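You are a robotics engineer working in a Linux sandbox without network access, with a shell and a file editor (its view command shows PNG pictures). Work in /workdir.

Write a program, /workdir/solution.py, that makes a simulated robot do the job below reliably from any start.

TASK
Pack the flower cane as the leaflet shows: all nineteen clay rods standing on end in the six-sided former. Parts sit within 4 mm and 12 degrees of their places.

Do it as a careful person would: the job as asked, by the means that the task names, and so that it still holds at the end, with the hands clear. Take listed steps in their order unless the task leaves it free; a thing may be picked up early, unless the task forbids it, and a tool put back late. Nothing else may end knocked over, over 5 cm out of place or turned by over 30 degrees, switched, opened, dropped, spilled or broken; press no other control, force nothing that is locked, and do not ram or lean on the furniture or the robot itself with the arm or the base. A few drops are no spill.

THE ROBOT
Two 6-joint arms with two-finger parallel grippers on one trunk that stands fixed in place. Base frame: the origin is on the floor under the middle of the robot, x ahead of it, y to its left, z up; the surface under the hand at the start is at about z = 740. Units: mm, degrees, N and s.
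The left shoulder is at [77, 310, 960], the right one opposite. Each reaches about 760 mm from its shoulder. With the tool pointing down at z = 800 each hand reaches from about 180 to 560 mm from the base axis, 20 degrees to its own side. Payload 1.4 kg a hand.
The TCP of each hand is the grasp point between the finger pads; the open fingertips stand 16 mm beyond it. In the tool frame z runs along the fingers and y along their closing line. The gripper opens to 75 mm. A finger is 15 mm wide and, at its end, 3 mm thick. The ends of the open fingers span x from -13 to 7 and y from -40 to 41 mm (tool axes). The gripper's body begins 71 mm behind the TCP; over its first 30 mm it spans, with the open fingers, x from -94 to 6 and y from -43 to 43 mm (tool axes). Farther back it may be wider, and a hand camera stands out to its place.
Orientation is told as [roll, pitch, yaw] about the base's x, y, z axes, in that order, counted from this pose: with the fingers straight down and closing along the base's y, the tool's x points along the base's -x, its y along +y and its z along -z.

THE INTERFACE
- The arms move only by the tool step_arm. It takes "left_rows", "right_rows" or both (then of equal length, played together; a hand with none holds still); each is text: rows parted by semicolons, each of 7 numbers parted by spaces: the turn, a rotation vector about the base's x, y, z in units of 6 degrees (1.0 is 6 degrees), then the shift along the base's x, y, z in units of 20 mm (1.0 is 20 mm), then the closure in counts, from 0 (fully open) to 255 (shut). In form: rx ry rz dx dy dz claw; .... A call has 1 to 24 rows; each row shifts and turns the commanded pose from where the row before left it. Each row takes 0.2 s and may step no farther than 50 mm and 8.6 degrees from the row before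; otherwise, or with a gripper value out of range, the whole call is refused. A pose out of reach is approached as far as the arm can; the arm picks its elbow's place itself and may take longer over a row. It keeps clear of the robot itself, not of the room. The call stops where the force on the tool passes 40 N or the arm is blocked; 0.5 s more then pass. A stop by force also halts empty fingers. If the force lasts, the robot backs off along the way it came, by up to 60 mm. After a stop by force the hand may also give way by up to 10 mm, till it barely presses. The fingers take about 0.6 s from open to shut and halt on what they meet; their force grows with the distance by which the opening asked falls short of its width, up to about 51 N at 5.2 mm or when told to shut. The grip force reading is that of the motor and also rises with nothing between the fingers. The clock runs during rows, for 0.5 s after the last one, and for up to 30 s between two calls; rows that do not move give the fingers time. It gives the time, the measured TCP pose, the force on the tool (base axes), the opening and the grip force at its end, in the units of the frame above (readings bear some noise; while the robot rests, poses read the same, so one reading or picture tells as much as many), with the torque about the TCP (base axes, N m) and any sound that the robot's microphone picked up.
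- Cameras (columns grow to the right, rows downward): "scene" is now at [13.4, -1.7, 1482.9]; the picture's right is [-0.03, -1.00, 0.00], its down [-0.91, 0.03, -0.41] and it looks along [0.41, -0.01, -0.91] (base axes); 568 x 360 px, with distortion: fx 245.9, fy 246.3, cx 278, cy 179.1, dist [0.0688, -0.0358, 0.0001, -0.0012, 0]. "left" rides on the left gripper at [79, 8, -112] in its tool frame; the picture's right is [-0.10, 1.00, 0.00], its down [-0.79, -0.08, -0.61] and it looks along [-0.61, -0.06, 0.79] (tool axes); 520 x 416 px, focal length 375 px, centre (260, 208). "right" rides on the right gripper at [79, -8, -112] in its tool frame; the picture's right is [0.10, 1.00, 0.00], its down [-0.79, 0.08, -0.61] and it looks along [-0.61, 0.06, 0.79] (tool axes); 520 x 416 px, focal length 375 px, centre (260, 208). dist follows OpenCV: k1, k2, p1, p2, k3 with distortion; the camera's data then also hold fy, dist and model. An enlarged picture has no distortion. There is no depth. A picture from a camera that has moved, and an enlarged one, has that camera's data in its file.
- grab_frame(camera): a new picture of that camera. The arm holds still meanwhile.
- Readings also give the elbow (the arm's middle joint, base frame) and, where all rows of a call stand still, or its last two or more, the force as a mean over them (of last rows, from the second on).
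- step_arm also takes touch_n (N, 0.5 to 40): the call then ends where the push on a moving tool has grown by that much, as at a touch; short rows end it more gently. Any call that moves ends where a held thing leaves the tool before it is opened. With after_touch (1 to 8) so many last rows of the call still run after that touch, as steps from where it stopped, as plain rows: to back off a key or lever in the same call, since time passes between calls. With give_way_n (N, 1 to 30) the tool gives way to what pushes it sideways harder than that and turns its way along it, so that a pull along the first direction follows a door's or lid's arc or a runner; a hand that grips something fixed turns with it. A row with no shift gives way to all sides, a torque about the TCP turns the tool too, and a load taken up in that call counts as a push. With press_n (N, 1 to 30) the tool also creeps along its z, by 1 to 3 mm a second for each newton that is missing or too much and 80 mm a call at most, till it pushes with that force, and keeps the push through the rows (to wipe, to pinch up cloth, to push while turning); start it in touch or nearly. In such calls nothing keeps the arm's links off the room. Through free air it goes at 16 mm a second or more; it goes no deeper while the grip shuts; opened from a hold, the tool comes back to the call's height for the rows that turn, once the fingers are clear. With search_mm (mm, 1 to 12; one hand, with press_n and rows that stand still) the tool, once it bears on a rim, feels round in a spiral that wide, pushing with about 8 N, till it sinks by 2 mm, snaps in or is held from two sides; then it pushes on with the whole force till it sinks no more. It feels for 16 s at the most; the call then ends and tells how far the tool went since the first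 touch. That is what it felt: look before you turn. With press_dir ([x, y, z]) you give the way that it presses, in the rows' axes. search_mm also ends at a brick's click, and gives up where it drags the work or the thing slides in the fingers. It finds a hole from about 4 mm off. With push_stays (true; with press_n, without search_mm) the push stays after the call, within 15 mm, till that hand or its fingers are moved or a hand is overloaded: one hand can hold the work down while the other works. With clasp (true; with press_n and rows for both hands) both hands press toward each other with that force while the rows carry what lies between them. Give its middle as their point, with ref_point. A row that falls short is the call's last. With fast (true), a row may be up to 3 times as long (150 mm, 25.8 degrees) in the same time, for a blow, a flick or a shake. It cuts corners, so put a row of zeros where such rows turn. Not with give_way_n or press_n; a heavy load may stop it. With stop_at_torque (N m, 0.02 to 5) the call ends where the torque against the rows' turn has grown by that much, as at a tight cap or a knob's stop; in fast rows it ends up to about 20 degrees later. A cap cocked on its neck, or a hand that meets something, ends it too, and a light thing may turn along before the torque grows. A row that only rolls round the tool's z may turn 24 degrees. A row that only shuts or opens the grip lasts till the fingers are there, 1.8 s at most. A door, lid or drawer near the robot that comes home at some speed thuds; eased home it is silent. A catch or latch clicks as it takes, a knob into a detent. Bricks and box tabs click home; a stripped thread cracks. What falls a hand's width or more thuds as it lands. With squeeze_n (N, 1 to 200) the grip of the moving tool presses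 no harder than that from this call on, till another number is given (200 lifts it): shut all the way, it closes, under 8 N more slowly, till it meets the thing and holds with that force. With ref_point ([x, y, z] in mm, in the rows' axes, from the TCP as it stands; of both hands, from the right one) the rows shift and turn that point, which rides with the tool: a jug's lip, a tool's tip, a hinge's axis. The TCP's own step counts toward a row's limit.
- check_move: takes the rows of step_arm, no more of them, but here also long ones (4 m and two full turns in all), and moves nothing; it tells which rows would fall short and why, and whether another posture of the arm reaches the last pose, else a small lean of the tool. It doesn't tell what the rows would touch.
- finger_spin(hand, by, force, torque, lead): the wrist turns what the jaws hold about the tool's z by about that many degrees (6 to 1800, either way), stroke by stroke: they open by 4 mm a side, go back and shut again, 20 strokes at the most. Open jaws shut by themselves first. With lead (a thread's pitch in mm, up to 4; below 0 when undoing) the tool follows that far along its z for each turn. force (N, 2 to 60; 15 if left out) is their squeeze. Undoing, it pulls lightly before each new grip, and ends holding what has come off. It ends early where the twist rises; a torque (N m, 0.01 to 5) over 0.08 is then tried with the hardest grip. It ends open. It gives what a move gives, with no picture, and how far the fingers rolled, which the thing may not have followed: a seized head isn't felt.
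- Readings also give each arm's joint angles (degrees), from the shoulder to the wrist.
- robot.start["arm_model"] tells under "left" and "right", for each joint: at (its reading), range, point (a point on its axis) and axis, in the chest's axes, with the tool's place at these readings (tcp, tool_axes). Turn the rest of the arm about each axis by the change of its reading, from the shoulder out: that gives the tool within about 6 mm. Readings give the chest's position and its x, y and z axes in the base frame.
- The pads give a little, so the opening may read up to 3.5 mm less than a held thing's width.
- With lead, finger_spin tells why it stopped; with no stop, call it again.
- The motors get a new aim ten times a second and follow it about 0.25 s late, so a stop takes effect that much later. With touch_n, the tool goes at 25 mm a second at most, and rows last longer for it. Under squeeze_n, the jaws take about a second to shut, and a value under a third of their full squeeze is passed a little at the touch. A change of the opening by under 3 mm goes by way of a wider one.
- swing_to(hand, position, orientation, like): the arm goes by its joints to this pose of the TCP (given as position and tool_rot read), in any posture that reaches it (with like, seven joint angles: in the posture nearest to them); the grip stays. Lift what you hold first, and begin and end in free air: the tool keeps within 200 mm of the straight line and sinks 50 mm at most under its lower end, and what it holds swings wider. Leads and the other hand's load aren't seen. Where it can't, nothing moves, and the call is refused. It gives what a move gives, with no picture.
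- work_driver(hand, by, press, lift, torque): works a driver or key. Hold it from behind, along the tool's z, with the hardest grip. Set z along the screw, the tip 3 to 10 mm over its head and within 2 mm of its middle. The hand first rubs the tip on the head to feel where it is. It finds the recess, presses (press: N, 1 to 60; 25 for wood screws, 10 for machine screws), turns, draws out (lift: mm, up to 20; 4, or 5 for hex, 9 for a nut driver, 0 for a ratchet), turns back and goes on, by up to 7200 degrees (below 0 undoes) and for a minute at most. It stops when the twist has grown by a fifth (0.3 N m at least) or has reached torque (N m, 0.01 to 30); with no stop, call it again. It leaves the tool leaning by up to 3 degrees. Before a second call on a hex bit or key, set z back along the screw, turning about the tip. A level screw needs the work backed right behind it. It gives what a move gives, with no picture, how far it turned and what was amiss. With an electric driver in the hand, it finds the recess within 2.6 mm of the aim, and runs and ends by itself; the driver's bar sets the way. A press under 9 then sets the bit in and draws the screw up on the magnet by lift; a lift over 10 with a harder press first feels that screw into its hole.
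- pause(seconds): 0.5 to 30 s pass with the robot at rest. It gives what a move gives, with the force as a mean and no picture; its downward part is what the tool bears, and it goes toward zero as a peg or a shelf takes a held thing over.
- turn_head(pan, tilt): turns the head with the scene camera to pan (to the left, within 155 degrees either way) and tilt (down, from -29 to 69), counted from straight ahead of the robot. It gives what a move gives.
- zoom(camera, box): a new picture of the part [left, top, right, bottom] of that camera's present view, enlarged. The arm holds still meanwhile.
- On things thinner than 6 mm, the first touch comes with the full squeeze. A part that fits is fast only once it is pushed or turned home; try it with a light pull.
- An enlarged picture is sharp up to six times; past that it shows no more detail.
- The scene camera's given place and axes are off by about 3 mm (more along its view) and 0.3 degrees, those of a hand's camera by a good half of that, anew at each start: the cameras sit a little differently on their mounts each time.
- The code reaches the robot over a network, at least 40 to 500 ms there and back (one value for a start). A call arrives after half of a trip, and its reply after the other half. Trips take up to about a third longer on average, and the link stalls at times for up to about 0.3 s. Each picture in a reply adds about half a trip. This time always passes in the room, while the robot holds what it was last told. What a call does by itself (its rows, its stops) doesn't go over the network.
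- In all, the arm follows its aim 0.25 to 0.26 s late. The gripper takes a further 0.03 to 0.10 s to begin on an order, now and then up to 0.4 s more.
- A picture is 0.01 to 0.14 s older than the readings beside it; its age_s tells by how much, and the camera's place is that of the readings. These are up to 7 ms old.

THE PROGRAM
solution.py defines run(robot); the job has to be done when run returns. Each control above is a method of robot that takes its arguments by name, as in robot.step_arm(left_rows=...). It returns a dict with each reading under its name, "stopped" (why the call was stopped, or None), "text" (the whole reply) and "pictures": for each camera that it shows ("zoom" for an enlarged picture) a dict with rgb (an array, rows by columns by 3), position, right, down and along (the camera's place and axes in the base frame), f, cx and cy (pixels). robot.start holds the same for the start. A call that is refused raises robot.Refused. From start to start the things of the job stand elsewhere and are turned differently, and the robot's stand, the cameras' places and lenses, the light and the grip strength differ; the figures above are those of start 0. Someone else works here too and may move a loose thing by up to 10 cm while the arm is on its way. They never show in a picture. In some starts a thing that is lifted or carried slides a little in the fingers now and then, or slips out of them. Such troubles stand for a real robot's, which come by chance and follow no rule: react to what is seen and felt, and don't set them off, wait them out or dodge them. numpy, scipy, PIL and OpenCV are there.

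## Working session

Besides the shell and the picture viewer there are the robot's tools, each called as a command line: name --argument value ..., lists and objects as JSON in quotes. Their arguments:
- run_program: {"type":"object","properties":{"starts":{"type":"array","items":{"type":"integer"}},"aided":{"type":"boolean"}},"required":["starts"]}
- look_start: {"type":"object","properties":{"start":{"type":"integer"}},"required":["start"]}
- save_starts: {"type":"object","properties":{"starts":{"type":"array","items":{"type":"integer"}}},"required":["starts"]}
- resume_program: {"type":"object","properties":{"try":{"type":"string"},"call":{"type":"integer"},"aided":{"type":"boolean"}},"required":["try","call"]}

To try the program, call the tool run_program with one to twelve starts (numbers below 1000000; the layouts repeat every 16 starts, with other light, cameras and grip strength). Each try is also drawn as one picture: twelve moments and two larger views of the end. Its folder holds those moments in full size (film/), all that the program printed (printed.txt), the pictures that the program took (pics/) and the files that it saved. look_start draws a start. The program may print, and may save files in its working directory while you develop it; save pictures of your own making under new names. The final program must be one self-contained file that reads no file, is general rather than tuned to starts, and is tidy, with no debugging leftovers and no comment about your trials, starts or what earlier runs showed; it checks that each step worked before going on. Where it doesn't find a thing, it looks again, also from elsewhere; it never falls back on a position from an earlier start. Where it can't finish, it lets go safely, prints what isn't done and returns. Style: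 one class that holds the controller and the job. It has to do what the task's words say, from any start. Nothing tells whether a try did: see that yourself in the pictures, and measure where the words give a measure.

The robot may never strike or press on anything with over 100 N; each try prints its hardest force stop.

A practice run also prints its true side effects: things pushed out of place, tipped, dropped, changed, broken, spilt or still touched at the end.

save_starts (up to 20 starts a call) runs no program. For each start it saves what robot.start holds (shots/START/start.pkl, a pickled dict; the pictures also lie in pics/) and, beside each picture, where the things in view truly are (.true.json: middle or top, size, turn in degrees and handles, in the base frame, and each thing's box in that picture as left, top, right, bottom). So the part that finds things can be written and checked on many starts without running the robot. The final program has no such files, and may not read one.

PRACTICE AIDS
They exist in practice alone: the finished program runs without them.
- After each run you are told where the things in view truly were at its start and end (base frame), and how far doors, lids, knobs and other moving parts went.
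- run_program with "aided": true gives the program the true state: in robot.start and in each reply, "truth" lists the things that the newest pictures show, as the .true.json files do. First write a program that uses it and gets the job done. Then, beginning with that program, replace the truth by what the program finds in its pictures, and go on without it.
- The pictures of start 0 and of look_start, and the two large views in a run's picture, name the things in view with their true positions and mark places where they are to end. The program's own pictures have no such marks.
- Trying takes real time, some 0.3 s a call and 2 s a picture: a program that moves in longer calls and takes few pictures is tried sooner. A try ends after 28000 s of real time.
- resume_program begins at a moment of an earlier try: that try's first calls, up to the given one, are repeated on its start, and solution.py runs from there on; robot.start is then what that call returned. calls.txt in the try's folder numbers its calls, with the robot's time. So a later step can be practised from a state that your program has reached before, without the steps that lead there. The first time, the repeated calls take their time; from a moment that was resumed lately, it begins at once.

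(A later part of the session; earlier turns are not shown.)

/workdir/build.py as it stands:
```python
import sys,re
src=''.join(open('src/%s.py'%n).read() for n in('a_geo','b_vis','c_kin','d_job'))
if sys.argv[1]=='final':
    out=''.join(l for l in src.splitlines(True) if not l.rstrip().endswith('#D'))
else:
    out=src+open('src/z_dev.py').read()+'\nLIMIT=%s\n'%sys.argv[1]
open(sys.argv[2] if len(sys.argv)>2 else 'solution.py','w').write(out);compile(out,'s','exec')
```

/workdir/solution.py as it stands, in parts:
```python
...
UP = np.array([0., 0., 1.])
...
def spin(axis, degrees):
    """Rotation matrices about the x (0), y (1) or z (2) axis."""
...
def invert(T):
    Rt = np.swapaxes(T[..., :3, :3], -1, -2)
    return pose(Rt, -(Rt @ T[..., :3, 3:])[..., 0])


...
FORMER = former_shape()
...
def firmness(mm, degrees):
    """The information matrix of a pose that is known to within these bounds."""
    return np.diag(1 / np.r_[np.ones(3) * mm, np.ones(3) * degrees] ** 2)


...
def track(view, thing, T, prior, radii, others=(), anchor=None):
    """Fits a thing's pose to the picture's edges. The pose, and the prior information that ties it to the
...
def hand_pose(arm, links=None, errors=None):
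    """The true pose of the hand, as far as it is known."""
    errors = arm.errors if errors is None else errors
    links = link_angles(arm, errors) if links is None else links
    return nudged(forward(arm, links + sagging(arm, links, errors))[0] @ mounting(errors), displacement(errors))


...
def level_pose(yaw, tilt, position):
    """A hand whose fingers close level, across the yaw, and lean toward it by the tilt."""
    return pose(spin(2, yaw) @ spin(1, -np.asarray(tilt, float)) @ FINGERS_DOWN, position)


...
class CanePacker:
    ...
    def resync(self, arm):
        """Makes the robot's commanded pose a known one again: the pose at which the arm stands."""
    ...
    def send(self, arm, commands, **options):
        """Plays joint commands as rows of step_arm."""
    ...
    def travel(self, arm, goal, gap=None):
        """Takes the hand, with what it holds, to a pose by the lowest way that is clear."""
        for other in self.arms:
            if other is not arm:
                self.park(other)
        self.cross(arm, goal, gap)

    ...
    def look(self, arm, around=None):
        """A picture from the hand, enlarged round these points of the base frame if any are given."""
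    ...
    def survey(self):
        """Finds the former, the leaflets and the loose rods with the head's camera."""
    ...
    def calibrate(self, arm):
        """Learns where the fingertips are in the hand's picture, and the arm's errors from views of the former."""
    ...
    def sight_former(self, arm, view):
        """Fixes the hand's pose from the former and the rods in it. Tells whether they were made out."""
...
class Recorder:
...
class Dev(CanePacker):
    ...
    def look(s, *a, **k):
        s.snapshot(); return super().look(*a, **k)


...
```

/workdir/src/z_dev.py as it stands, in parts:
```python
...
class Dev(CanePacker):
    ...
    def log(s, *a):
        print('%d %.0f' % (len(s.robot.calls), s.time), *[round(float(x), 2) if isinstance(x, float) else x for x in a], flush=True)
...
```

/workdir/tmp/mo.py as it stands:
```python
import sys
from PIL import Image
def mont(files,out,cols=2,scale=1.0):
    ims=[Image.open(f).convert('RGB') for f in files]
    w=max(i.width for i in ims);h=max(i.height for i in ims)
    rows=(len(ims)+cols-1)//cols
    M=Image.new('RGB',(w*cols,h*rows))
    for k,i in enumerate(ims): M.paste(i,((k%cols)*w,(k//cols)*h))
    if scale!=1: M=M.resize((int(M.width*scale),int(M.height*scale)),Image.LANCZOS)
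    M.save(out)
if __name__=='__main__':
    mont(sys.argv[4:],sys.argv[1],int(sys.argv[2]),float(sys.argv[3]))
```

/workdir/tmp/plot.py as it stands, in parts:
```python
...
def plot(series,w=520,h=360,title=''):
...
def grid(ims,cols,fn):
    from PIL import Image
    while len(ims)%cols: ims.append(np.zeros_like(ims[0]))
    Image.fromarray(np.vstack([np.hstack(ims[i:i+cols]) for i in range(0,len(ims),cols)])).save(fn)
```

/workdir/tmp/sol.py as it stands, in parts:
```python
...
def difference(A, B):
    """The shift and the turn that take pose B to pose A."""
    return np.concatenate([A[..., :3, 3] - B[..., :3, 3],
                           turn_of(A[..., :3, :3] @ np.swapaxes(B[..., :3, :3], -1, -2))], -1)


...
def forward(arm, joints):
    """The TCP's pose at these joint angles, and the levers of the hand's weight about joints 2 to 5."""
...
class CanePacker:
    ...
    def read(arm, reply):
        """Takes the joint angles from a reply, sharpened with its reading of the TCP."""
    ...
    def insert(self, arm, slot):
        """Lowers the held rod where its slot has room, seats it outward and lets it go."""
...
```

View /workdir/runs/015_start175/film.png

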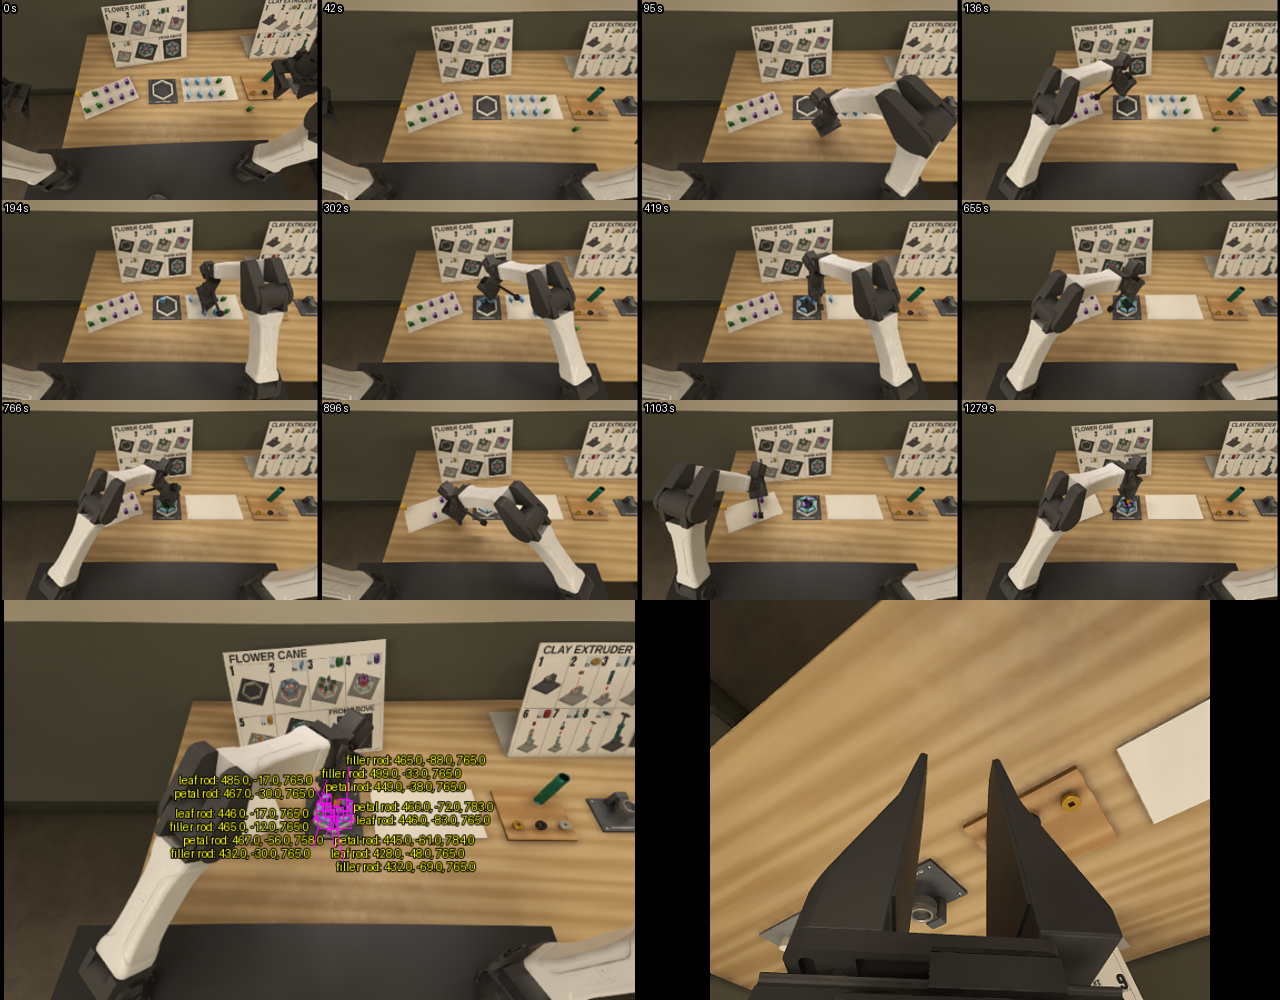

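```bash
cd /workdir && R=runs/015_start175; sed -n '/^398 /,/^427 /p' $R/printed.txt | grep -v fits | cut -c1-130; ls $R/pics | awk -F_ '$1>=395 && $1<=428' | grep png | tr '\n' ' '
```

```text
398 775   former 1 18 0.83 340 [ 0.17 -1.23 -0.78 -0.46  0.09  0.18]
398 775    other filler -90 0.96 55 [ 0.3  -1.7   0.09 -0.04  0.17 -0.02]
398 775    other filler -30 0.97 73 [ 0.08 -1.46  0.43  0.04 -0.03  0.23]
398 775   placed leaf -120 0.87 91 [-0.65 -0.39  0.21  0.34  0.31  0.29]
398 775 plan petal 30 left [471.98 238.73 763.  ] cost 4.9 width 19.9 True tilt 30
398 775   travel 2 2.0 [28.68  8.31]
400 782   rod 14 [ 0.07  3.06 -1.06  0.    0.   -0.37]
400 782 plan petal 30 left [472.04 240.98 762.22] cost 4.9 width 19.9 True tilt 30
401 785   settle 0 [ 1.25 -1.42 -0.57 -0.4  -0.21  0.05]
405 792   settle 3 [ 1.27 -0.6   0.84  0.02  0.61 -0.92]
406 794   grip 19.6 19.9
408 797   held 1 0.94 88 [ 0.51  0.08 -0.22 -0.59  0.97 -0.17] gap 19.6
408 797 insert cost 3.6 drop 15.5 room 2.4 [-3.8 -1. ] [ 0.6 -0.4]
408 797   travel 2 2.0 [30. 13.]
411 804   still held 0.74 70 0.6 [ 0.13  0.01 -0.22 -0.33 -0.1  -0.02]
411 804   former 1 18 0.8 588 [-0.48 -0.6   1.2   0.36  0.26  0.19]
417 816   settle 5 [-0.64  0.71  0.09 -0.18 -0.2   0.33]
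420 822   settle 2 [ 1.34  0.27  0.2   0.17 -0.16 -0.04]
421 822   still held 0.8 76 0.7 [-0.16  0.04 -0.08  0.01 -0.35  0.5 ]
421 822   former 1 14 0.74 666 [ 0.23  0.1  -0.27  0.14 -0.03  0.21]
423 826   settle 1 [-1.63 -0.7   2.06 -0.13  0.26 -0.15]
424 826   still held 0.71 56 0.8 [ 0.03 -0.03 -0.18 -0.51 -0.03  0.42]
424 826   former 1 8 0.74 638 [ 0.71  0.73 -0.23  0.    0.05  0.19]
424 826   release [ 1.2  -0.05 13.67  0.11 -0.29 -0.01]
427 831   former 1 17 0.65 484 [-0.43  0.72  0.42  0.09  0.23 -0.15]
395_left.png 403_zoom.png 406_left.png 415_left.png 418_left.png 421_zoom.png 424_left.png 
```

```bash
cd /workdir && R=runs/015_start175; ls $R | grep -E "dbg_0(39[5-9]|4[012])" | tr '\n' ' '; ls $R/pics | tail -5
```

```text
dbg_0395_102.jpg dbg_0398_103.jpg dbg_0398_104.jpg dbg_0400_105.jpg dbg_0408_106.jpg dbg_0411_107.jpg dbg_0421_108.jpg dbg_0424_109.jpg dbg_0427_110.jpg dbg_0427_111.jpg dbg_0429_112.jpg 697_left.png
704_zoom.json
704_zoom.png
706_left.json
706_left.png
```

```bash
cd /workdir && R=runs/015_start175; python tmp/mo.py tmp/m.png 3 1 $R/dbg_0398_103.jpg $R/dbg_0408_106.jpg $R/dbg_0411_107.jpg $R/dbg_0421_108.jpg $R/dbg_0424_109.jpg $R/dbg_0427_110.jpg
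```

```text
(no output)
```

View /workdir/tmp/m.png

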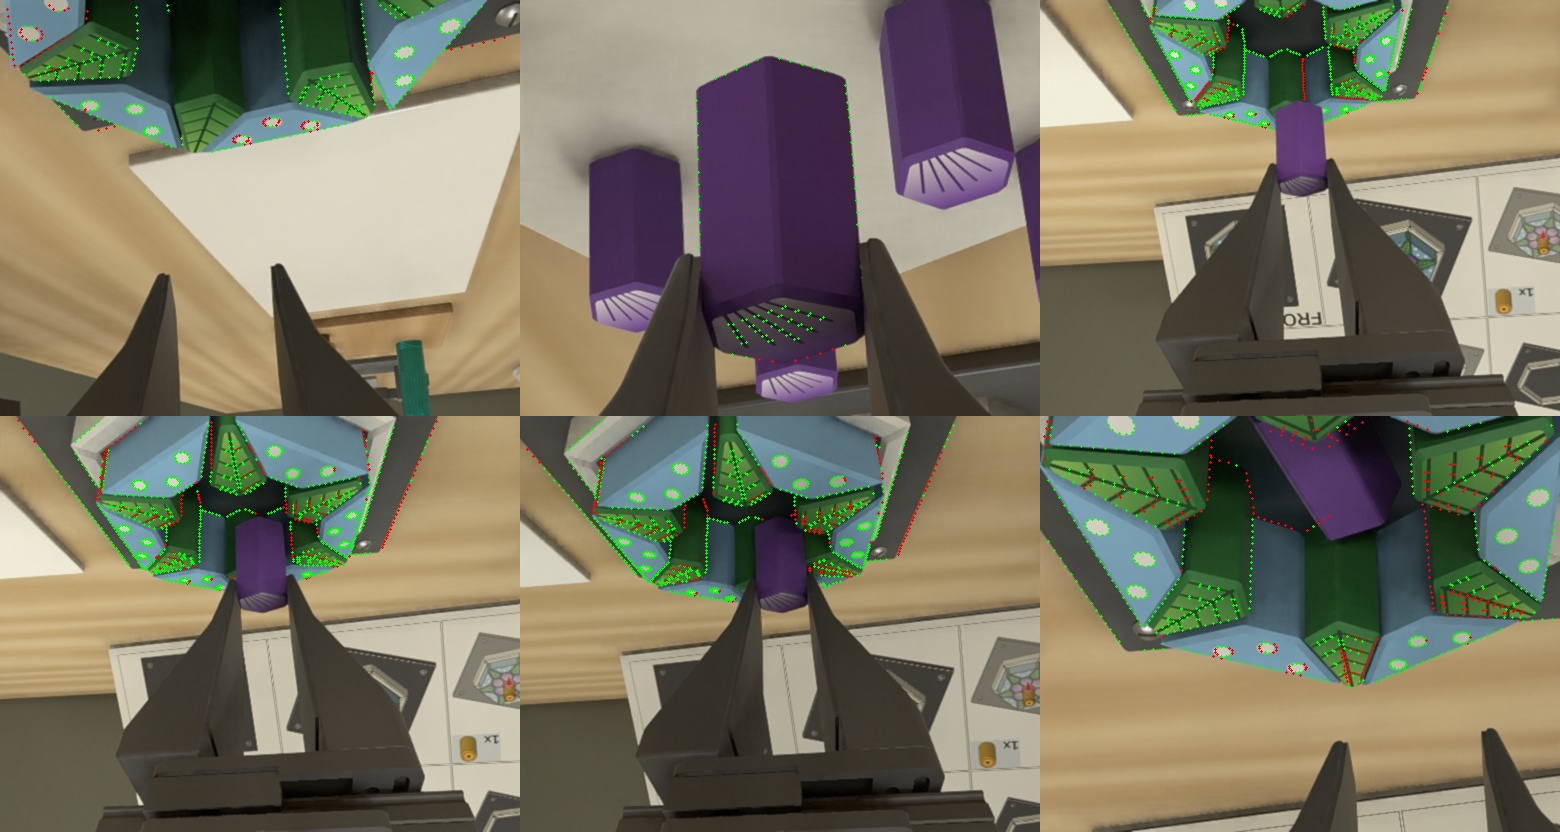

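```bash
cd /workdir && cat > tmp/t_lag.py <<'E'
import pickle,sys,glob,numpy as np
np.set_printoptions(precision=2,suppress=True,linewidth=220,floatmode='fixed',sign=' ')
for f in sorted(glob.glob(sys.argv[1]+'*/log.pkl')):
    st,calls,moves,snaps=pickle.load(open(f,'rb'))
    for s in ('left','right'):
        M=[m for m in moves if m[0]==s and m[6]]
        if len(M)<30: continue
        d,way,cq,miss=(np.array([m[k] for m in M]) for k in(1,2,4,5))
        small=np.abs(d).max(1)<2.5;mid=(np.abs(d).max(1)<12)&~small
        print(f[5:17],s,len(M),small.sum())
        for nm,sel in(('small',small),('mid',mid)):
          for sg in(1,-1):
            print('  %5s %2d'%(nm,sg),' '.join('%5.2f±%.2f(%2d)'%(cq[k,j].mean(),cq[k,j].std(),k.sum()) if (k:=sel&(way[:,j]==sg)&(abs(d[:,j])>.1)).sum()>2 else ' '*14 for j in range(6)))
        print('  idle miss',' '.join('%5.2f±%.2f(%2d)'%(miss[k,j].mean(),miss[k,j].std(),k.sum()) if (k:=small&(way[:,j]==0)).sum()>2 else ' '*14 for j in range(6)))
E
python tmp/t_lag.py runs/015_start1[67][25]; sed -n 1,60p dev/kin.py | head -5
```

```text
015_start162 left 76 34
  small  1  0.43±0.04( 6)  1.58±0.27(12)  0.13±0.27( 5)  1.05±0.17( 3)  1.05±0.20(10)  0.62±0.12( 7)
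  small -1 -0.43±0.06( 6) -1.80±0.15( 5) -1.22±0.19( 5) -0.75±0.31(10) -0.85±0.21( 7) -0.44±0.08( 8)
    mid  1  0.36±0.06( 6)  1.38±0.23(12)  0.53±0.19(11)  0.64±0.28(11)  0.77±0.15(11)  0.62±0.16(11)
    mid -1 -0.41±0.11( 9) -1.45±0.27(11) -1.26±0.25(12) -0.74±0.13(12) -0.67±0.25( 8) -0.25±0.15( 5)
  idle miss -0.04±0.07(20) -0.01±0.06(16) -0.04±0.07(24)  0.06±0.12(21)  0.00±0.11(15) -0.01±0.04(16)
015_start162 right 182 95
  small  1  0.41±0.06( 9)  1.31±0.27(46)  0.43±0.45(18)  1.03±0.29( 3)  0.70±0.18(23)  0.68±0.27(35)
  small -1 -0.23±0.08(18) -1.57±0.25(29) -1.71±0.38( 8) -0.49±0.34(29) -0.77±0.12(24) -0.53±0.22(26)
    mid  1  0.39±0.08(14)  1.14±0.32(28)  0.63±0.24(26)  0.97±0.28(24)  0.65±0.13(11)  0.63±0.16(12)
    mid -1 -0.25±0.07( 9) -1.49±0.23(23) -1.49±0.43(25) -0.60±0.25(27) -0.70±0.14(17) -0.58±0.20(21)
  idle miss  0.01±0.07(59) -0.00±0.03(20) -0.05±0.16(66)  0.03±0.11(63)  0.02±0.05(43) -0.02±0.06(25)
BASE={'left':np.array([60.,300,960]),'right':np.array([60.,-300,960])}
def Rx(a): c,s=math.cos(a),math.sin(a); return np.array([[1,0,0],[0,c,-s],[0,s,c]])
def Ry(a): c,s=math.cos(a),math.sin(a); return np.array([[c,0,s],[0,1,0],[-s,0,c]])
def Rz(a): c,s=math.cos(a),math.sin(a); return np.array([[c,-s,0],[s,c,0],[0,0,1]])
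def fk(h,q,full=False):
```

```bash
cd /workdir && cat > tmp/t_raw.py <<'E'
import pickle,sys,numpy as np
np.set_printoptions(precision=2,suppress=True,linewidth=220,floatmode='fixed',sign=' ')
st,calls,moves,snaps=pickle.load(open(sys.argv[1]+'/log.pkl','rb'))
s=sys.argv[4]
for i in range(int(sys.argv[2]),int(sys.argv[3])):
    n,k,r=calls[i]
    rows=k.get(s+'_rows')
    tot=np.array([[float(v) for v in x.split()] for x in rows.split(';')]) if rows else None
    print(i+1,n[:4],r.get('time'),len(tot) if rows else 0,(tot[:,3:6].sum(0)*20) if rows else '',r.get(s+'_position'),r.get(s+'_tool_rot'),r.get(s+'_joint angles'),r.get(s+'_force'))
E
python tmp/t_raw.py runs/015_start175 308 323 right;  sed -n '/^308 /,/^322 /p' runs/015_start175/printed.txt | grep -v fits | cut -c1-130
```

```text
309 step 605.0 24 [  23.51  167.91    8.31] [459.9, -181.3, 856.1] [-0.5, 0.7, 64.5] [21.0, 43.7, 0.0, 72.7, 63.8, 90.9, -43.4] [-3.8, 0.2, -0.5]
310 step 609.0 17 [-15.72 156.13 -29.10] [448.1, -22.5, 835.8] [0.7, 1.0, 141.0] [41.2, 50.2, 0.0, 65.8, 64.5, 91.1, -99.8] [0.4, -0.3, 1.4]
311 grab None 0  None None None None
312 step 611.4 7 [10.83  2.93 -0.36] [453.4, -25.6, 829.2] [0.4, 0.5, 140.7] [40.3, 51.0, 0.0, 65.7, 63.6, 90.5, -100.4] [-2.4, -2.0, 0.7]
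313 step 613.9 9 [-11.70  -2.36 -27.81] [450.8, -25.0, 807.3] [1.0, 0.3, 141.1] [40.5, 52.7, 0.0, 67.8, 60.5, 90.5, -100.6] [0.1, 0.0, 1.5]
314 step 615.7 6 [  9.72   4.78  29.68] [451.6, -26.0, 809.9] [0.6, 0.4, 141.2] [40.4, 52.1, 0.0, 68.3, 60.1, 90.5, -100.8] [1.3, 0.5, -1.6]
315 step 617.5 6 [ 0.77  0.60  2.08] [452.1, -25.3, 811.4] [0.4, 0.1, 141.3] [40.3, 51.9, 0.0, 68.3, 60.1, 90.2, -101.1] [1.2, 1.7, 0.0]
316 grab None 0  None None None None
317 step 620.1 8 [ -3.22   3.39 -28.54] [450.6, -22.3, 803.0] [1.1, 0.5, 140.7] [40.8, 53.6, 0.0, 67.3, 60.1, 90.7, -99.9] [-2.5, -3.6, 0.1]
318 step 621.9 6 [-0.76  0.65  0.81] [451.1, -20.4, 802.9] [0.9, 0.6, 141.9] [41.0, 53.5, 0.0, 67.3, 60.0, 90.7, -100.9] [-1.4, -1.9, 0.0]
319 grab None 0  None None None None
320 step 623.5 3 [ 0.00  0.00  0.00] [451.2, -20.0, 802.9] [0.9, 0.6, 142.0] [41.0, 53.5, 0.0, 67.3, 59.9, 90.8, -101.0] [-1.2, -0.9, 0.3]
321 step 626.1 10 [ 5.99 -3.17 55.84] [452.6, -22.9, 836.6] [0.6, 0.5, 141.5] [40.6, 50.9, 0.0, 64.3, 65.3, 90.6, -100.9] [-0.7, 0.0, -0.9]
322 zoom None 0  None None None None
323 step 632.9 24 [-184.84 -480.73  131.61] [280.3, -503.5, 985.7] [-0.1, 0.5, -0.3] [-37.5, 13.8, 0.0, 87.8, 78.7, 90.4, -37.1] [2.2, -1.6, 1.1]
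308 599   held 1 0.98 83 [ 0.59 -0.12 -1.01  0.6  -0.76  0.42] gap 16.5
308 599 insert cost 2.6 drop 14.5 room 2.4 [-6.8  0. ] [0.6 0. ]
308 599   travel 2 2.0 [30. 13.]
311 609   still held 0.87 74 0.6 [ 0.09  0.02  0.04 -0.26 -0.54  0.01]
311 609   former 1 18 0.78 535 [ 1.82 -0.2   1.61  0.32  0.3   0.27]
312 611   settle 0 [ 0.94  0.12 -1.1   0.27  0.04  0.14]
315 618   settle 2 [ 0.76 -0.94 -1.02  0.12  0.4  -0.44]
316 618   still held 0.91 77 0.6 [ 0.24 -0.11  0.39 -0.25 -0.48  0.25]
316 618   former 1 10 0.82 567 [ 0.89 -1.43 -0.09 -0.03  0.08 -0.05]
318 622   settle 1 [ 3.15  0.6   0.37 -0.09 -0.02 -0.87]
319 622   still held 0.98 83 0.3 [ 0.2  -0.22  0.36 -0.01  0.07  0.15]
319 622   former 1 8 0.82 564 [-0.62  1.42  0.2   0.03 -0.02  0.14]
319 622   release [-4.02 -0.55 13.91  0.12  0.04  0.75]
322 626   former 1 18 0.68 434 [ 0.4  -0.96  0.02  0.01  0.1   0.03]
```

```bash
cd /workdir && cat tmp/plot.py | head -40; ls dev; sed -n 1,60p dev/e8.py; ls runs/008_start10 | head
```

```text
import numpy as np,cv2
def plot(series,w=520,h=360,title=''):
    im=np.full((h,w,3),255,np.uint8)
    X=np.concatenate([np.asarray(s[0],float) for s in series]);Y=np.concatenate([np.asarray(s[1],float) for s in series])
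    x0,x1,y0,y1=np.nanmin(X),np.nanmax(X)+1e-9,np.nanmin(Y),np.nanmax(Y)+1e-9
    f=lambda x,y:(int(45+(x-x0)/(x1-x0)*(w-55)),int(h-25-(y-y0)/(y1-y0)*(h-45)))
    for v in np.linspace(y0,y1,6):
        cv2.line(im,f(x0,v),f(x1,v),(225,225,225));cv2.putText(im,'%.2f'%v,(0,f(x0,v)[1]+4),0,.38,(0,0,0))
    for v in np.linspace(x0,x1,6):
        cv2.line(im,f(v,y0),f(v,y1),(225,225,225));cv2.putText(im,'%.2f'%v,(f(v,y0)[0]-18,h-8),0,.38,(0,0,0))
    for s,c in zip(series,[(220,0,0),(0,140,0),(0,0,220),(200,120,0),(150,0,150),(0,150,150)]*5):
        P=[f(a,b) for a,b in zip(s[0],s[1]) if np.isfinite(b)]
        for a in P: cv2.circle(im,a,2,c,-1)
        if len(s)<3:
            for a,b in zip(P,P[1:]): cv2.line(im,a,b,c,1,cv2.LINE_AA)
    cv2.putText(im,title,(50,14),0,.5,(0,0,0));return im
def grid(ims,cols,fn):
    from PIL import Image
    while len(ims)%cols: ims.append(np.zeros_like(ims[0]))
    Image.fromarray(np.vstack([np.hstack(ims[i:i+cols]) for i in range(0,len(ims),cols)])).save(fn)
e1.py
e2.py
e3.py
e4.py
e5.py
e6.py
e7.py
e8.py
kin.py
v1.py
vis0.py
xlib.py
def run(robot):
    x=X(robot); h='right'
    x.move('left',[170,520,1000],tool(40,0)); x.move('right',[170,-520,1000],tool(-40,0))
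    x.call('turn_head',pan=0,tilt=57)
    F=find_former(view(x.grab('scene')))[1]; P=F[:3,3]
    d=P-BASE[h]; b=math.degrees(math.atan2(d[1],d[0]))
    def rows(qs,tag=None,**k):
        out=[]
        for q in qs:
            p,R=fk(h,q); p0,Ra=x.cmd[h]
            rv=np.degrees(Ro.from_matrix(R@Ra.T).as_rotvec())
            out.append(' '.join('%.5f'%v for v in [*(rv/6),*((p-p0)/20)])+' %d'%x.claw[h]); x.cmd[h]=(p,R)
        r=x.call('step_arm',**{h+'_rows':';'.join(out)},**k); x.log[-1][2].update(tag=tag,c=qs[-1],F=F); return r
    R=tool(b+20,25); p=P+[0,0,70]
    x.move(h,[300,-200,950],tool(b,10)); x.move(h,p+[0,0,50],R,claw=170); x.move(h,p,R,hold=2)
    q0=ik(h,p,R); dq=ik(h,p-[0,0,10],R)-q0; s=np.where(dq>=0,1.,-1); s[0]=1; s[4]=-1; s[5]=1
    print('q0',q0.round(1),'dq',dq.round(2))
    band=np.array([.4,1.65,.72,.6,.6,.65]); rng=np.random.default_rng(0)
    back=np.maximum(np.abs(dq)*1.5,np.array([.8,1.2,1,1.2,1.2,1.2]))
    for tag,prof,pic in (('fast',[1,1,1],0),('mid',[.33,.67,1,1,1],1),('slow',[.2,.4,.55,.7,.8,.88,.94,.98,1,1,1],0),('lin',list(np.linspace(.1,1,10))+[1,1],0)):
        for i in range(10):
            q=q0+rng.normal(size=6)*.25
            a=q-s*(back+band); m=q-s*back+s*band; e=q+s*band
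            rows([(a+e)/2,a,a,a,m]+[m+(e-m)*t for t in prof],tag)
            if pic: x.grab(h)
    rows([e]*10,'rest')
    for step in (1,3):
        q=q0; a=q-s*(back+band); m=q-s*back+s*band; e=q+s*band
        rows([(a+e)/2,a,a,a,m]+[m+(e-m)*t for t in (.33,.67,1,1,1)],'pre')
        for i in range(1,9):
            rows([ik(h,p-[0,0,step*i],R)+s*band]*3,'down%d'%step)
    x.move(h,[300,-200,900],tool(0,0)); x.move(h,[250,-200,790],tool(0,0),hold=2)
    r=x.move(h,[250,-200,730],step=5,touch_n=3); print(r['text'][:300].replace('\n','|'))
    r=x.move(h,x.cmd[h][0]+[0,0,80],hold=2); print('after touch +80',r[h+'_position'],r[h+'_tool_rot'])
    r=x.call('swing_to',hand=h,position=[250,-200,850],orientation=[0,0,0]); print('swing',r[h+'_position'],r[h+'_tool_rot'],r['time']); x.cmd[h]=(np.array([250.,-200,850]),tool(0,0))
    r=x.move(h,[300,-200,900],tool(0,0)); r=x.move(h,[250,-200,790],tool(0,0),hold=2); print('again',r[h+'_position'],r[h+'_tool_rot'])
    x.move(h,[250,-300,900],tool(0,0))
    x.save()
calls.txt
film
film.png
log.pkl
pics
printed.txt
solution.py
```

```bash
cd /workdir && cat > dev/x1.py <<'E'

def run(robot):
    rec = Recorder(robot); job = Dev(rec); job.snaps = []; job.snapshot = lambda: 0; job.draw = lambda *a: 0
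    for arm in job.arms: job.resync(arm)
    job.survey(); arm = job.arms[1]; job.calibrate(arm)
    middle = job.former[:3, 3]
    bearing = math.degrees(math.atan2(*(middle - arm.shoulder)[1::-1]))
    job.travel(arm, level_pose(bearing + 20, 25, middle + 45 * UP + 30 * spin(2, bearing + 20)[:, 0]), 20)
    job.sight_former(arm, job.look(arm)); out = []
    def note(j):
        view = job.look(arm); view.pose = hand_pose(arm) @ arm.camera
        fit = track(view, FORMER, job.former, firmness(3, 1), (7, 5, 3, 2, 2))
        r = rec.calls[-2][2]
        out.append((j, arm.command.copy(), arm.reading.copy(), invert(view.pose) @ fit.pose, fit.information, fit.support, r['right_force'], r['right_ft_torque']))
    base = arm.reading.copy(); job.send(arm, [base] * 4)
    for j, amp in enumerate((.8, 2.4, 1.7, 1.5, 1.4, 1.4)):
        for v in np.r_[np.linspace(0, 1, 9), np.linspace(1, -1, 17)[1:], np.linspace(-1, .5, 13)[1:], 0]:
            c = base.copy(); c[j] += v * amp
            job.send(arm, [c] * 2); note(j)
    pickle.dump((out, vars(arm), job.former), open('hyst.pkl', 'wb'))
    print('\n' * 60)
E
python build.py 19 && cat dev/x1.py >> solution.py
```

```text
(no output)
```

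run_program --starts '[175,162,170]' --aided true

```text
start 175: the program ran to its end; ended at 311 s after 480 calls; force stops 0; side effects: none; picture: runs/016_start175/film.png
truly, at the start (base frame, mm): petal rod middle [452.0, 110.0, 763.0], turned -75.0 degrees; petal rod middle [430.0, 163.0, 763.0], turned -78.0 degrees; petal rod middle [407.0, 215.0, 763.0], turned -77.0 degrees; petal rod middle [521.0, 140.0, 763.0], turned -57.0 degrees; petal rod middle [499.0, 192.0, 763.0], turned -74.0 degrees; petal rod middle [476.0, 245.0, 763.0], turned -70.0 degrees; leaf rod middle [384.0, 269.0, 763.0], turned -78.0 degrees; leaf rod middle [453.0, 299.0, 763.0], turned -69.0 degrees; leaf rod middle [360.0, 323.0, 763.0], turned -78.0 degrees; leaf rod middle [430.0, -354.0, 763.0], turned -80.0 degrees; leaf rod middle [505.0, -354.0, 763.0], turned -91.0 degrees; leaf rod middle [337.0, -471.0, 757.0], turned -81.0 degrees; filler rod middle [428.0, -181.0, 763.0], turned -101.0 degrees; filler rod middle [429.0, -238.0, 763.0], turned -84.0 degrees; filler rod middle [429.0, -295.0, 763.0], turned -97.0 degrees; filler rod middle [508.0, -181.0, 763.0], turned -93.0 degrees
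truly, at the end (base frame, mm): petal rod middle [452.0, 110.0, 763.0], turned -75.0 degrees; petal rod middle [430.0, 163.0, 763.0], turned -78.0 degrees; petal rod middle [407.0, 215.0, 763.0], turned -77.0 degrees; petal rod middle [521.0, 140.0, 763.0], turned -57.0 degrees; petal rod middle [499.0, 192.0, 763.0], turned -74.0 degrees; petal rod middle [476.0, 245.0, 763.0], turned -70.0 degrees; leaf rod middle [384.0, 269.0, 763.0], turned -78.0 degrees; leaf rod middle [453.0, 299.0, 763.0], turned -69.0 degrees; leaf rod middle [360.0, 323.0, 763.0], turned -78.0 degrees; leaf rod middle [430.0, -354.0, 763.0], turned -80.0 degrees; leaf rod middle [505.0, -354.0, 763.0], turned -91.0 degrees; leaf rod middle [337.0, -471.0, 757.0], turned -81.0 degrees; filler rod middle [428.0, -181.0, 763.0], turned -101.0 degrees; filler rod middle [429.0, -238.0, 763.0], turned -84.0 degrees; filler rod middle [429.0, -295.0, 763.0], turned -97.0 degrees; filler rod middle [508.0, -181.0, 763.0], turned -93.0 degrees
2 0   travel 1 14.0 [30. 30.]
3 5   travel 1 14.0 [30. 30.]
12 8 survey [461.23 -53.64] 0.01 19 43 []
12 8   travel 1 14.0 [30. 30.]
15 21 fingers 1.0 [-1.37  0.43 -2.38]
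15 21   travel 1 14.0 [30. 30.]
17 24   former 1 146 0.94 429 [ 2.72  3.63 -0.26 -1.05  0.17  1.31]
17 24   travel 1 14.0 [30. 30.]
19 28   former 1 31 0.94 466 [ 1.32  0.57  0.21  0.5   0.31 -0.02]
19 28   travel 1 14.0 [30. 30.]
21 35   former 1 24 0.98 485 [ 0.63  0.99  2.03  0.35 -0.    0.26]
21 35 calibrated right [-0.22 -0.09  0.19 -0.47 -0.04 -0.99  0.06  0.02 -0.47 -0.07  0.48  0.08  0.14  0.09  0.17  0.09 -5.85 -4.18 -0.24 -0.57  0.14  0.43 -0.25 -0.3   0.35 -0.11 -0.1  -1.16 -0.09 -0.03 -0.14]
21 35   travel 1 5.3 [30.   21.28]
23 39   former 1 27 0.93 301 [ 1.28  1.96  0.73 -0.06 -0.09  0.07]

start 162: the program ran to its end; ended at 434 s after 480 calls; force stops 0; side effects: none; picture: runs/016_start162/film.png
truly, at the start (base frame, mm): petal rod middle [361.0, 76.0, 763.0], turned -124.0 degrees; petal rod middle [386.0, 127.0, 763.0], turned -127.0 degrees; petal rod middle [410.0, 179.0, 763.0], turned -126.0 degrees; petal rod middle [429.0, 44.0, 763.0], turned -106.0 degrees; petal rod middle [453.0, 95.0, 763.0], turned -123.0 degrees; petal rod middle [478.0, 147.0, 763.0], turned -118.0 degrees; leaf rod middle [435.0, 232.0, 763.0], turned -126.0 degrees; leaf rod middle [503.0, 200.0, 763.0], turned -118.0 degrees; leaf rod middle [460.0, 285.0, 763.0], turned -127.0 degrees; leaf rod middle [334.0, -375.0, 763.0], turned -53.0 degrees; leaf rod middle [400.0, -341.0, 763.0], turned -64.0 degrees; leaf rod middle [361.0, -428.0, 763.0], turned -76.0 degrees; filler rod middle [242.0, -229.0, 763.0], turned -27.0 degrees; filler rod middle [280.0, -272.0, 763.0], turned -57.0 degrees; filler rod middle [307.0, -323.0, 763.0], turned -70.0 degrees; filler rod middle [325.0, -185.0, 763.0], turned -66.0 degrees
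truly, at the end (base frame, mm): petal rod middle [361.0, 76.0, 763.0], turned -124.0 degrees; petal rod middle [386.0, 127.0, 763.0], turned -127.0 degrees; petal rod middle [410.0, 179.0, 763.0], turned -126.0 degrees; petal rod middle [429.0, 44.0, 763.0], turned -106.0 degrees; petal rod middle [453.0, 95.0, 763.0], turned -123.0 degrees; petal rod middle [478.0, 147.0, 763.0], turned -118.0 degrees; leaf rod middle [435.0, 232.0, 763.0], turned -126.0 degrees; leaf rod middle [503.0, 200.0, 763.0], turned -118.0 degrees; leaf rod middle [460.0, 285.0, 763.0], turned -127.0 degrees; leaf rod middle [334.0, -375.0, 763.0], turned -53.0 degrees; leaf rod middle [400.0, -341.0, 763.0], turned -64.0 degrees; leaf rod middle [361.0, -428.0, 763.0], turned -76.0 degrees; filler rod middle [242.0, -229.0, 763.0], turned -27.0 degrees; filler rod middle [280.0, -272.0, 763.0], turned -57.0 degrees; filler rod middle [307.0, -323.0, 763.0], turned -70.0 degrees; filler rod middle [325.0, -185.0, 763.0], turned -66.0 degrees
2 0   travel 1 14.0 [30. 30.]
3 5   travel 1 14.0 [30. 30.]
12 10 survey [ 470.45 -103.16] 0.06 19 30 []
12 10   travel 1 14.0 [30. 30.]
15 25 fingers 1.0 [-3.3  -0.12  0.81]
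15 25   travel 1 14.0 [30. 30.]
17 29   former 1 143 0.98 442 [-4.02 10.16  4.59  0.11 -2.21  2.27]
17 29   travel 1 14.0 [30. 30.]
19 34   former 1 30 0.92 459 [ 3.92 -0.88 -0.75 -0.66 -1.13 -0.07]
19 34   travel 1 14.0 [30. 30.]
21 41   former 1 23 0.98 452 [ 1.23  1.8   0.88  0.52 -0.49  0.34]
21 41 calibrated right [-0.88  0.32 -0.18  2.05 -0.07 -1.25  0.38 -0.09 -0.59 -0.07  0.48  0.08  0.14  0.07  0.17  0.09  9.75 -0.94  0.76 -1.68  0.24 -0.25 -0.28 -0.25  0.37 -0.06 -0.18 -0.35 -0.13  0.09 -0.16]
21 41   travel 1 5.1 [30.   21.06]
23 46   former 1 28 0.93 286 [ 2.3   1.35  0.56 -0.21 -0.22 -0.19]

start 170: the program ran to its end; ended at 303 s after 480 calls; force stops 0; side effects: none; picture: runs/016_start170/film.png
truly, at the start (base frame, mm): petal rod middle [433.0, 103.0, 763.0], turned -94.0 degrees; petal rod middle [429.0, 159.0, 763.0], turned -97.0 degrees; petal rod middle [424.0, 216.0, 763.0], turned -96.0 degrees; petal rod middle [508.0, 108.0, 763.0], turned -76.0 degrees; petal rod middle [504.0, 165.0, 763.0], turned -93.0 degrees; petal rod middle [499.0, 222.0, 763.0], turned -89.0 degrees; leaf rod middle [420.0, 275.0, 763.0], turned -97.0 degrees; leaf rod middle [495.0, 281.0, 763.0], turned -88.0 degrees; leaf rod middle [415.0, 334.0, 763.0], turned -97.0 degrees; leaf rod middle [502.0, -366.0, 763.0], turned -84.0 degrees; leaf rod middle [577.0, -372.0, 763.0], turned -95.0 degrees; leaf rod middle [498.0, -425.0, 763.0], turned -107.0 degrees; filler rod middle [514.0, -194.0, 763.0], turned -106.0 degrees; filler rod middle [510.0, -251.0, 763.0], turned -89.0 degrees; filler rod middle [522.0, -306.0, 763.0], turned 71.0 degrees; filler rod middle [594.0, -199.0, 763.0], turned -97.0 degrees
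truly, at the end (base frame, mm): petal rod middle [433.0, 103.0, 763.0], turned -94.0 degrees; petal rod middle [429.0, 159.0, 763.0], turned -97.0 degrees; petal rod middle [424.0, 216.0, 763.0], turned -96.0 degrees; petal rod middle [508.0, 108.0, 763.0], turned -76.0 degrees; petal rod middle [504.0, 165.0, 763.0], turned -93.0 degrees; petal rod middle [499.0, 222.0, 763.0], turned -89.0 degrees; leaf rod middle [420.0, 275.0, 763.0], turned -97.0 degrees; leaf rod middle [495.0, 281.0, 763.0], turned -88.0 degrees; leaf rod middle [415.0, 334.0, 763.0], turned -97.0 degrees; leaf rod middle [502.0, -366.0, 763.0], turned -84.0 degrees; leaf rod middle [498.0, -425.0, 763.0], turned -107.0 degrees; filler rod middle [514.0, -194.0, 763.0], turned -106.0 degrees; filler rod middle [510.0, -251.0, 763.0], turned -89.0 degrees; filler rod middle [522.0, -306.0, 763.0], turned 71.0 degrees; filler rod middle [594.0, -199.0, 763.0], turned -97.0 degrees; center rod middle [490.0, 338.0, 763.0], turned -86.0 degrees
2 0   travel 1 14.0 [30. 30.]
3 5   travel 1 14.0 [30. 30.]
12 8 survey [466.86 -49.28] -0.11 19 51 []
12 8   travel 1 14.0 [30. 30.]
15 21 fingers 1.0 [-3.32 -0.21  0.68]
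15 21   travel 1 14.0 [30. 30.]
17 24   former 1 145 0.91 420 [-3.1  -1.62 -2.04 -2.63 -0.08  5.34]
17 24   travel 1 14.0 [30. 30.]
19 29   former 1 32 0.94 464 [ 0.36  0.69 -0.01  0.42  0.3  -0.03]
19 29   travel 1 14.0 [30. 30.]
21 35   former 1 23 0.94 466 [-0.67  1.41  1.7   0.48 -0.08  0.28]
21 35 calibrated right [-0.66 -0.11  0.07 -0.83  0.2  -3.86  0.02 -0.01 -0.37 -0.17  0.47  0.08  0.14  0.09  0.16  0.09 -2.89 -0.47 -0.22 -0.4   0.61  0.38 -0.12 -0.32  1.29  0.24 -0.14 -1.01 -0.13 -0.   -0.14]
21 35   travel 1 5.4 [30.   21.37]
23 40   former 1 26 0.93 303 [1.29 0.74 0.47 0.15 0.21 0.04]
```

```bash
cd /workdir && cat > tmp/t_hyst.py <<'E'
import pickle,sys,os,numpy as np
os.system('python build.py 19 tmp/sol.py');exec(open('tmp/sol.py').read())
sys.path.insert(0,'tmp');from plot import *
ims=[];D={}
for run in sys.argv[1:]:
    out,arm,F=pickle.load(open(run+'/hyst.pkl','rb'));arm=Record(**arm)
    for j in range(6):
        O=[o for o in out if o[0]==j];q0=O[0][2]
        cam=lambda q:hand_pose(arm,q)@arm.camera
        C0=cam(q0);F0=C0@O[0][3]
        J=difference(cam(q0+.01*np.eye(6))@O[0][3],F0).T/.01
        vis=[]
        for o in O:
            d=difference(F0,C0@o[3]);W=o[4]
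            P=np.eye(6)/.03**2;P[j,j]=0
            vis.append(np.linalg.solve(J.T@W@J+P,J.T@W@d)[j])
        c=np.array([o[1][j]-q0[j] for o in O]);q=np.array([o[2][j]-q0[j] for o in O]);v=np.array(vis)
        oth=np.array([o[2]-q0 for o in O]);oth[:,j]=0
        D[run,j]=c,q,v
        print(run[-3:],j,'others drift',np.ptp(oth,axis=0))
        if run==sys.argv[1]: ims.append((plot([(c,q),(c,v)],400,300,'J%d cmd->read(red),link(green)'%(j+1))))
for j in range(6): ims.append(plot([(D[r,j][0]-D[r,j][1],D[r,j][1]-D[r,j][2]) for r in sys.argv[1:]],400,300,'J%d c-q -> read-link'%(j+1)))
grid(ims,3,'tmp/m.png');pickle.dump(D,open('tmp/hyst.pkl','wb'))
E
python tmp/t_hyst.py runs/016_start175 runs/016_start162 runs/016_start170
```

```text
175 0 others drift [0.   0.08 0.1  0.06 0.1  0.13]
175 1 others drift [0.2  0.   0.14 0.13 0.12 0.11]
175 2 others drift [0.19 0.1  0.   0.15 0.11 0.11]
175 3 others drift [0.15 0.1  0.13 0.   0.13 0.1 ]
175 4 others drift [0.2  0.1  0.13 0.08 0.   0.13]
175 5 others drift [0.14 0.06 0.12 0.07 0.11 0.  ]
162 0 others drift [0.   0.1  0.08 0.05 0.06 0.05]
162 1 others drift [0.17 0.   0.22 0.12 0.14 0.05]
162 2 others drift [0.15 0.09 0.   0.1  0.13 0.05]
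162 3 others drift [0.13 0.08 0.2  0.   0.12 0.05]
162 4 others drift [0.23 0.07 0.11 0.14 0.   0.07]
162 5 others drift [0.18 0.05 0.1  0.13 0.15 0.  ]
170 0 others drift [0.   0.1  0.21 0.1  0.04 0.12]
170 1 others drift [0.16 0.   0.15 0.06 0.15 0.07]
170 2 others drift [0.13 0.07 0.   0.08 0.07 0.05]
170 3 others drift [0.15 0.13 0.38 0.   0.08 0.06]
170 4 others drift [0.17 0.05 0.11 0.11 0.   0.05]
170 5 others drift [0.17 0.06 0.18 0.1  0.13 0.  ]
```

View /workdir/tmp/m.png

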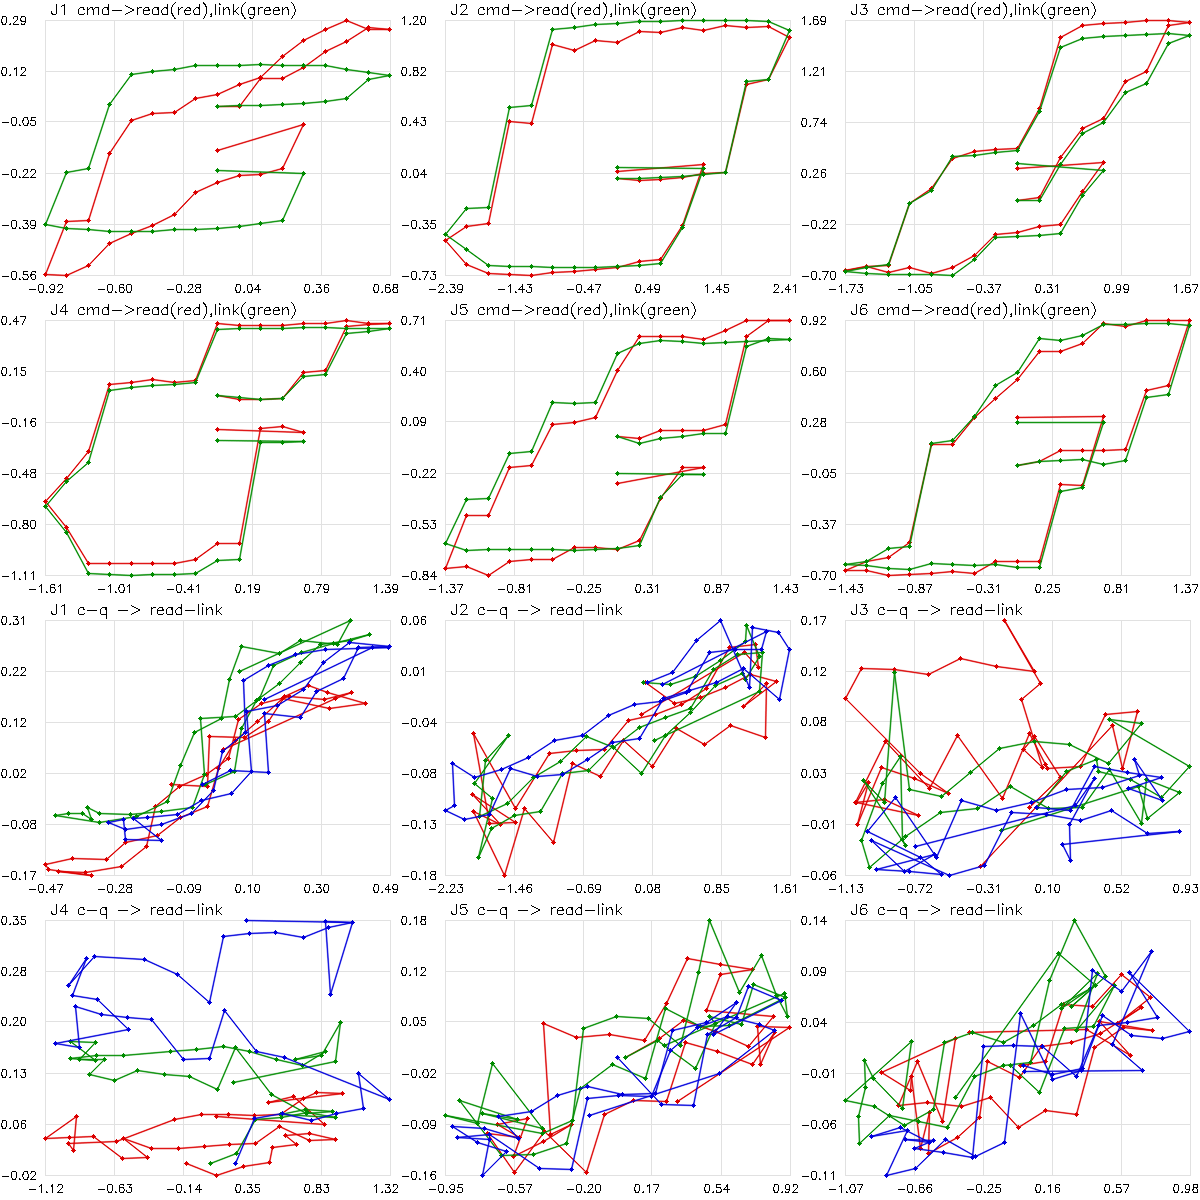

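```bash
cd /workdir && cat > tmp/t_cog.py <<'E'
import pickle,sys,glob,numpy as np
sys.path.insert(0,'tmp');from plot import *
np.set_printoptions(precision=2,suppress=True,linewidth=220)
ims=[]
for run,s in (('015_start175','right'),('015_start175','left'),('015_start162','right')):
    st,calls,moves,snaps=pickle.load(open('runs/'+run+'/log.pkl','rb'))
    M=[m for m in moves if m[0]==s and m[6]]
    d,way,cq,miss,u=(np.array([m[k] for m in M]) for k in(1,2,4,5,7))
    q=u-miss
    for j in range(6):
        k=(way[:,j]!=0)&(abs(d[:,j]-miss[:,j])>.4)&(np.sign(cq[:,j])==way[:,j])
        A=np.c_[way[k,j],np.ones(k.sum()),q[k,1],q[k,1]*way[k,j]];y=cq[k,j];y=y-A@np.linalg.lstsq(A,y,rcond=None)[0]
        f=np.arange(.02,4,.002);E=np.exp(2j*np.pi*f[:,None]*q[k,j]);P=2*abs(E@y)/len(y)
        print(run,s,j,k.sum(),'sd %.2f'%y.std(),'best f %.3f period %.3f amp %.2f'%(f[P.argmax()],1/f[P.argmax()],P.max()))
        ims.append(plot([(f,P)],300,200,'%s J%d'%(s,j+1)))
grid(ims,6,'tmp/m.png')
E
python tmp/t_cog.py
```

```text
015_start175 right 0 31 sd 0.15 best f 2.620 period 0.382 amp 0.14
015_start175 right 1 113 sd 0.28 best f 2.862 period 0.349 amp 0.14
015_start175 right 2 98 sd 0.34 best f 1.038 period 0.963 amp 0.15
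015_start175 right 3 102 sd 0.28 best f 1.242 period 0.805 amp 0.13
015_start175 right 4 53 sd 0.17 best f 2.780 period 0.360 amp 0.14
015_start175 right 5 71 sd 0.19 best f 3.470 period 0.288 amp 0.11
015_start175 left 0 40 sd 0.17 best f 1.408 period 0.710 amp 0.15
015_start175 left 1 104 sd 0.27 best f 0.146 period 6.849 amp 0.12
015_start175 left 2 82 sd 0.44 best f 2.036 period 0.491 amp 0.24
015_start175 left 3 90 sd 0.37 best f 0.020 period 50.000 amp 0.22
015_start175 left 4 75 sd 0.18 best f 1.250 period 0.800 amp 0.14
015_start175 left 5 82 sd 0.20 best f 1.750 period 0.571 amp 0.11
015_start162 right 0 37 sd 0.14 best f 3.606 period 0.277 amp 0.11
015_start162 right 1 126 sd 0.21 best f 0.168 period 5.952 amp 0.08
015_start162 right 2 99 sd 0.32 best f 2.124 period 0.471 amp 0.17
015_start162 right 3 110 sd 0.25 best f 0.418 period 2.392 amp 0.11
015_start162 right 4 42 sd 0.17 best f 3.772 period 0.265 amp 0.13
015_start162 right 5 78 sd 0.21 best f 1.684 period 0.594 amp 0.12
```

```bash
cd /workdir && cat > tmp/t_tau.py <<'E'
import pickle,sys,os,numpy as np
exec(open('tmp/sol.py').read())
sys.path.insert(0,'tmp');from plot import *
ims=[];S=[[] for _ in range(6)];S2=[[] for _ in range(6)]
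for run in sys.argv[1:]:
    out,arm,F=pickle.load(open(run+'/hyst.pkl','rb'));arm=Record(**arm)
    for j in range(6):
        O=[o for o in out if o[0]==j];q0=O[0][2]
        J=difference(forward(arm,q0+.01*np.eye(6))[0],forward(arm,q0)[0]).T/.01
        J[:3]*=57.3/1000
        tau=np.array([-J.T@np.r_[o[6],o[7]] for o in O]);cq=np.array([o[1]-o[2] for o in O])
        S[j].append((cq[:,j],tau[:,j]))
        if run==sys.argv[1]:
            k=np.polyfit(cq[:,j],tau[:,j],1);n=np.arange(len(O));q=np.array([o[2][j]-q0[j] for o in O])
            S2[j]=[(n,cq[:,j]),(n,(tau[:,j]-k[1])/k[0]),(n,q)];print(j,k)
grid([plot(S[j],400,300,'J%d c-q -> tau'%(j+1)) for j in range(6)]+[plot(S2[j],400,300,'J%d c-q red, tau green, q blue'%(j+1)) for j in range(6)],3,'tmp/m.png')
E
python tmp/t_tau.py runs/016_start175 runs/016_start162 runs/016_start170
```

```text
0 [0.36 0.05]
1 [0.15 0.01]
2 [1.02 0.33]
3 [ 0.09 -0.04]
4 [0.03 0.  ]
5 [ 0.03 -0.  ]
```

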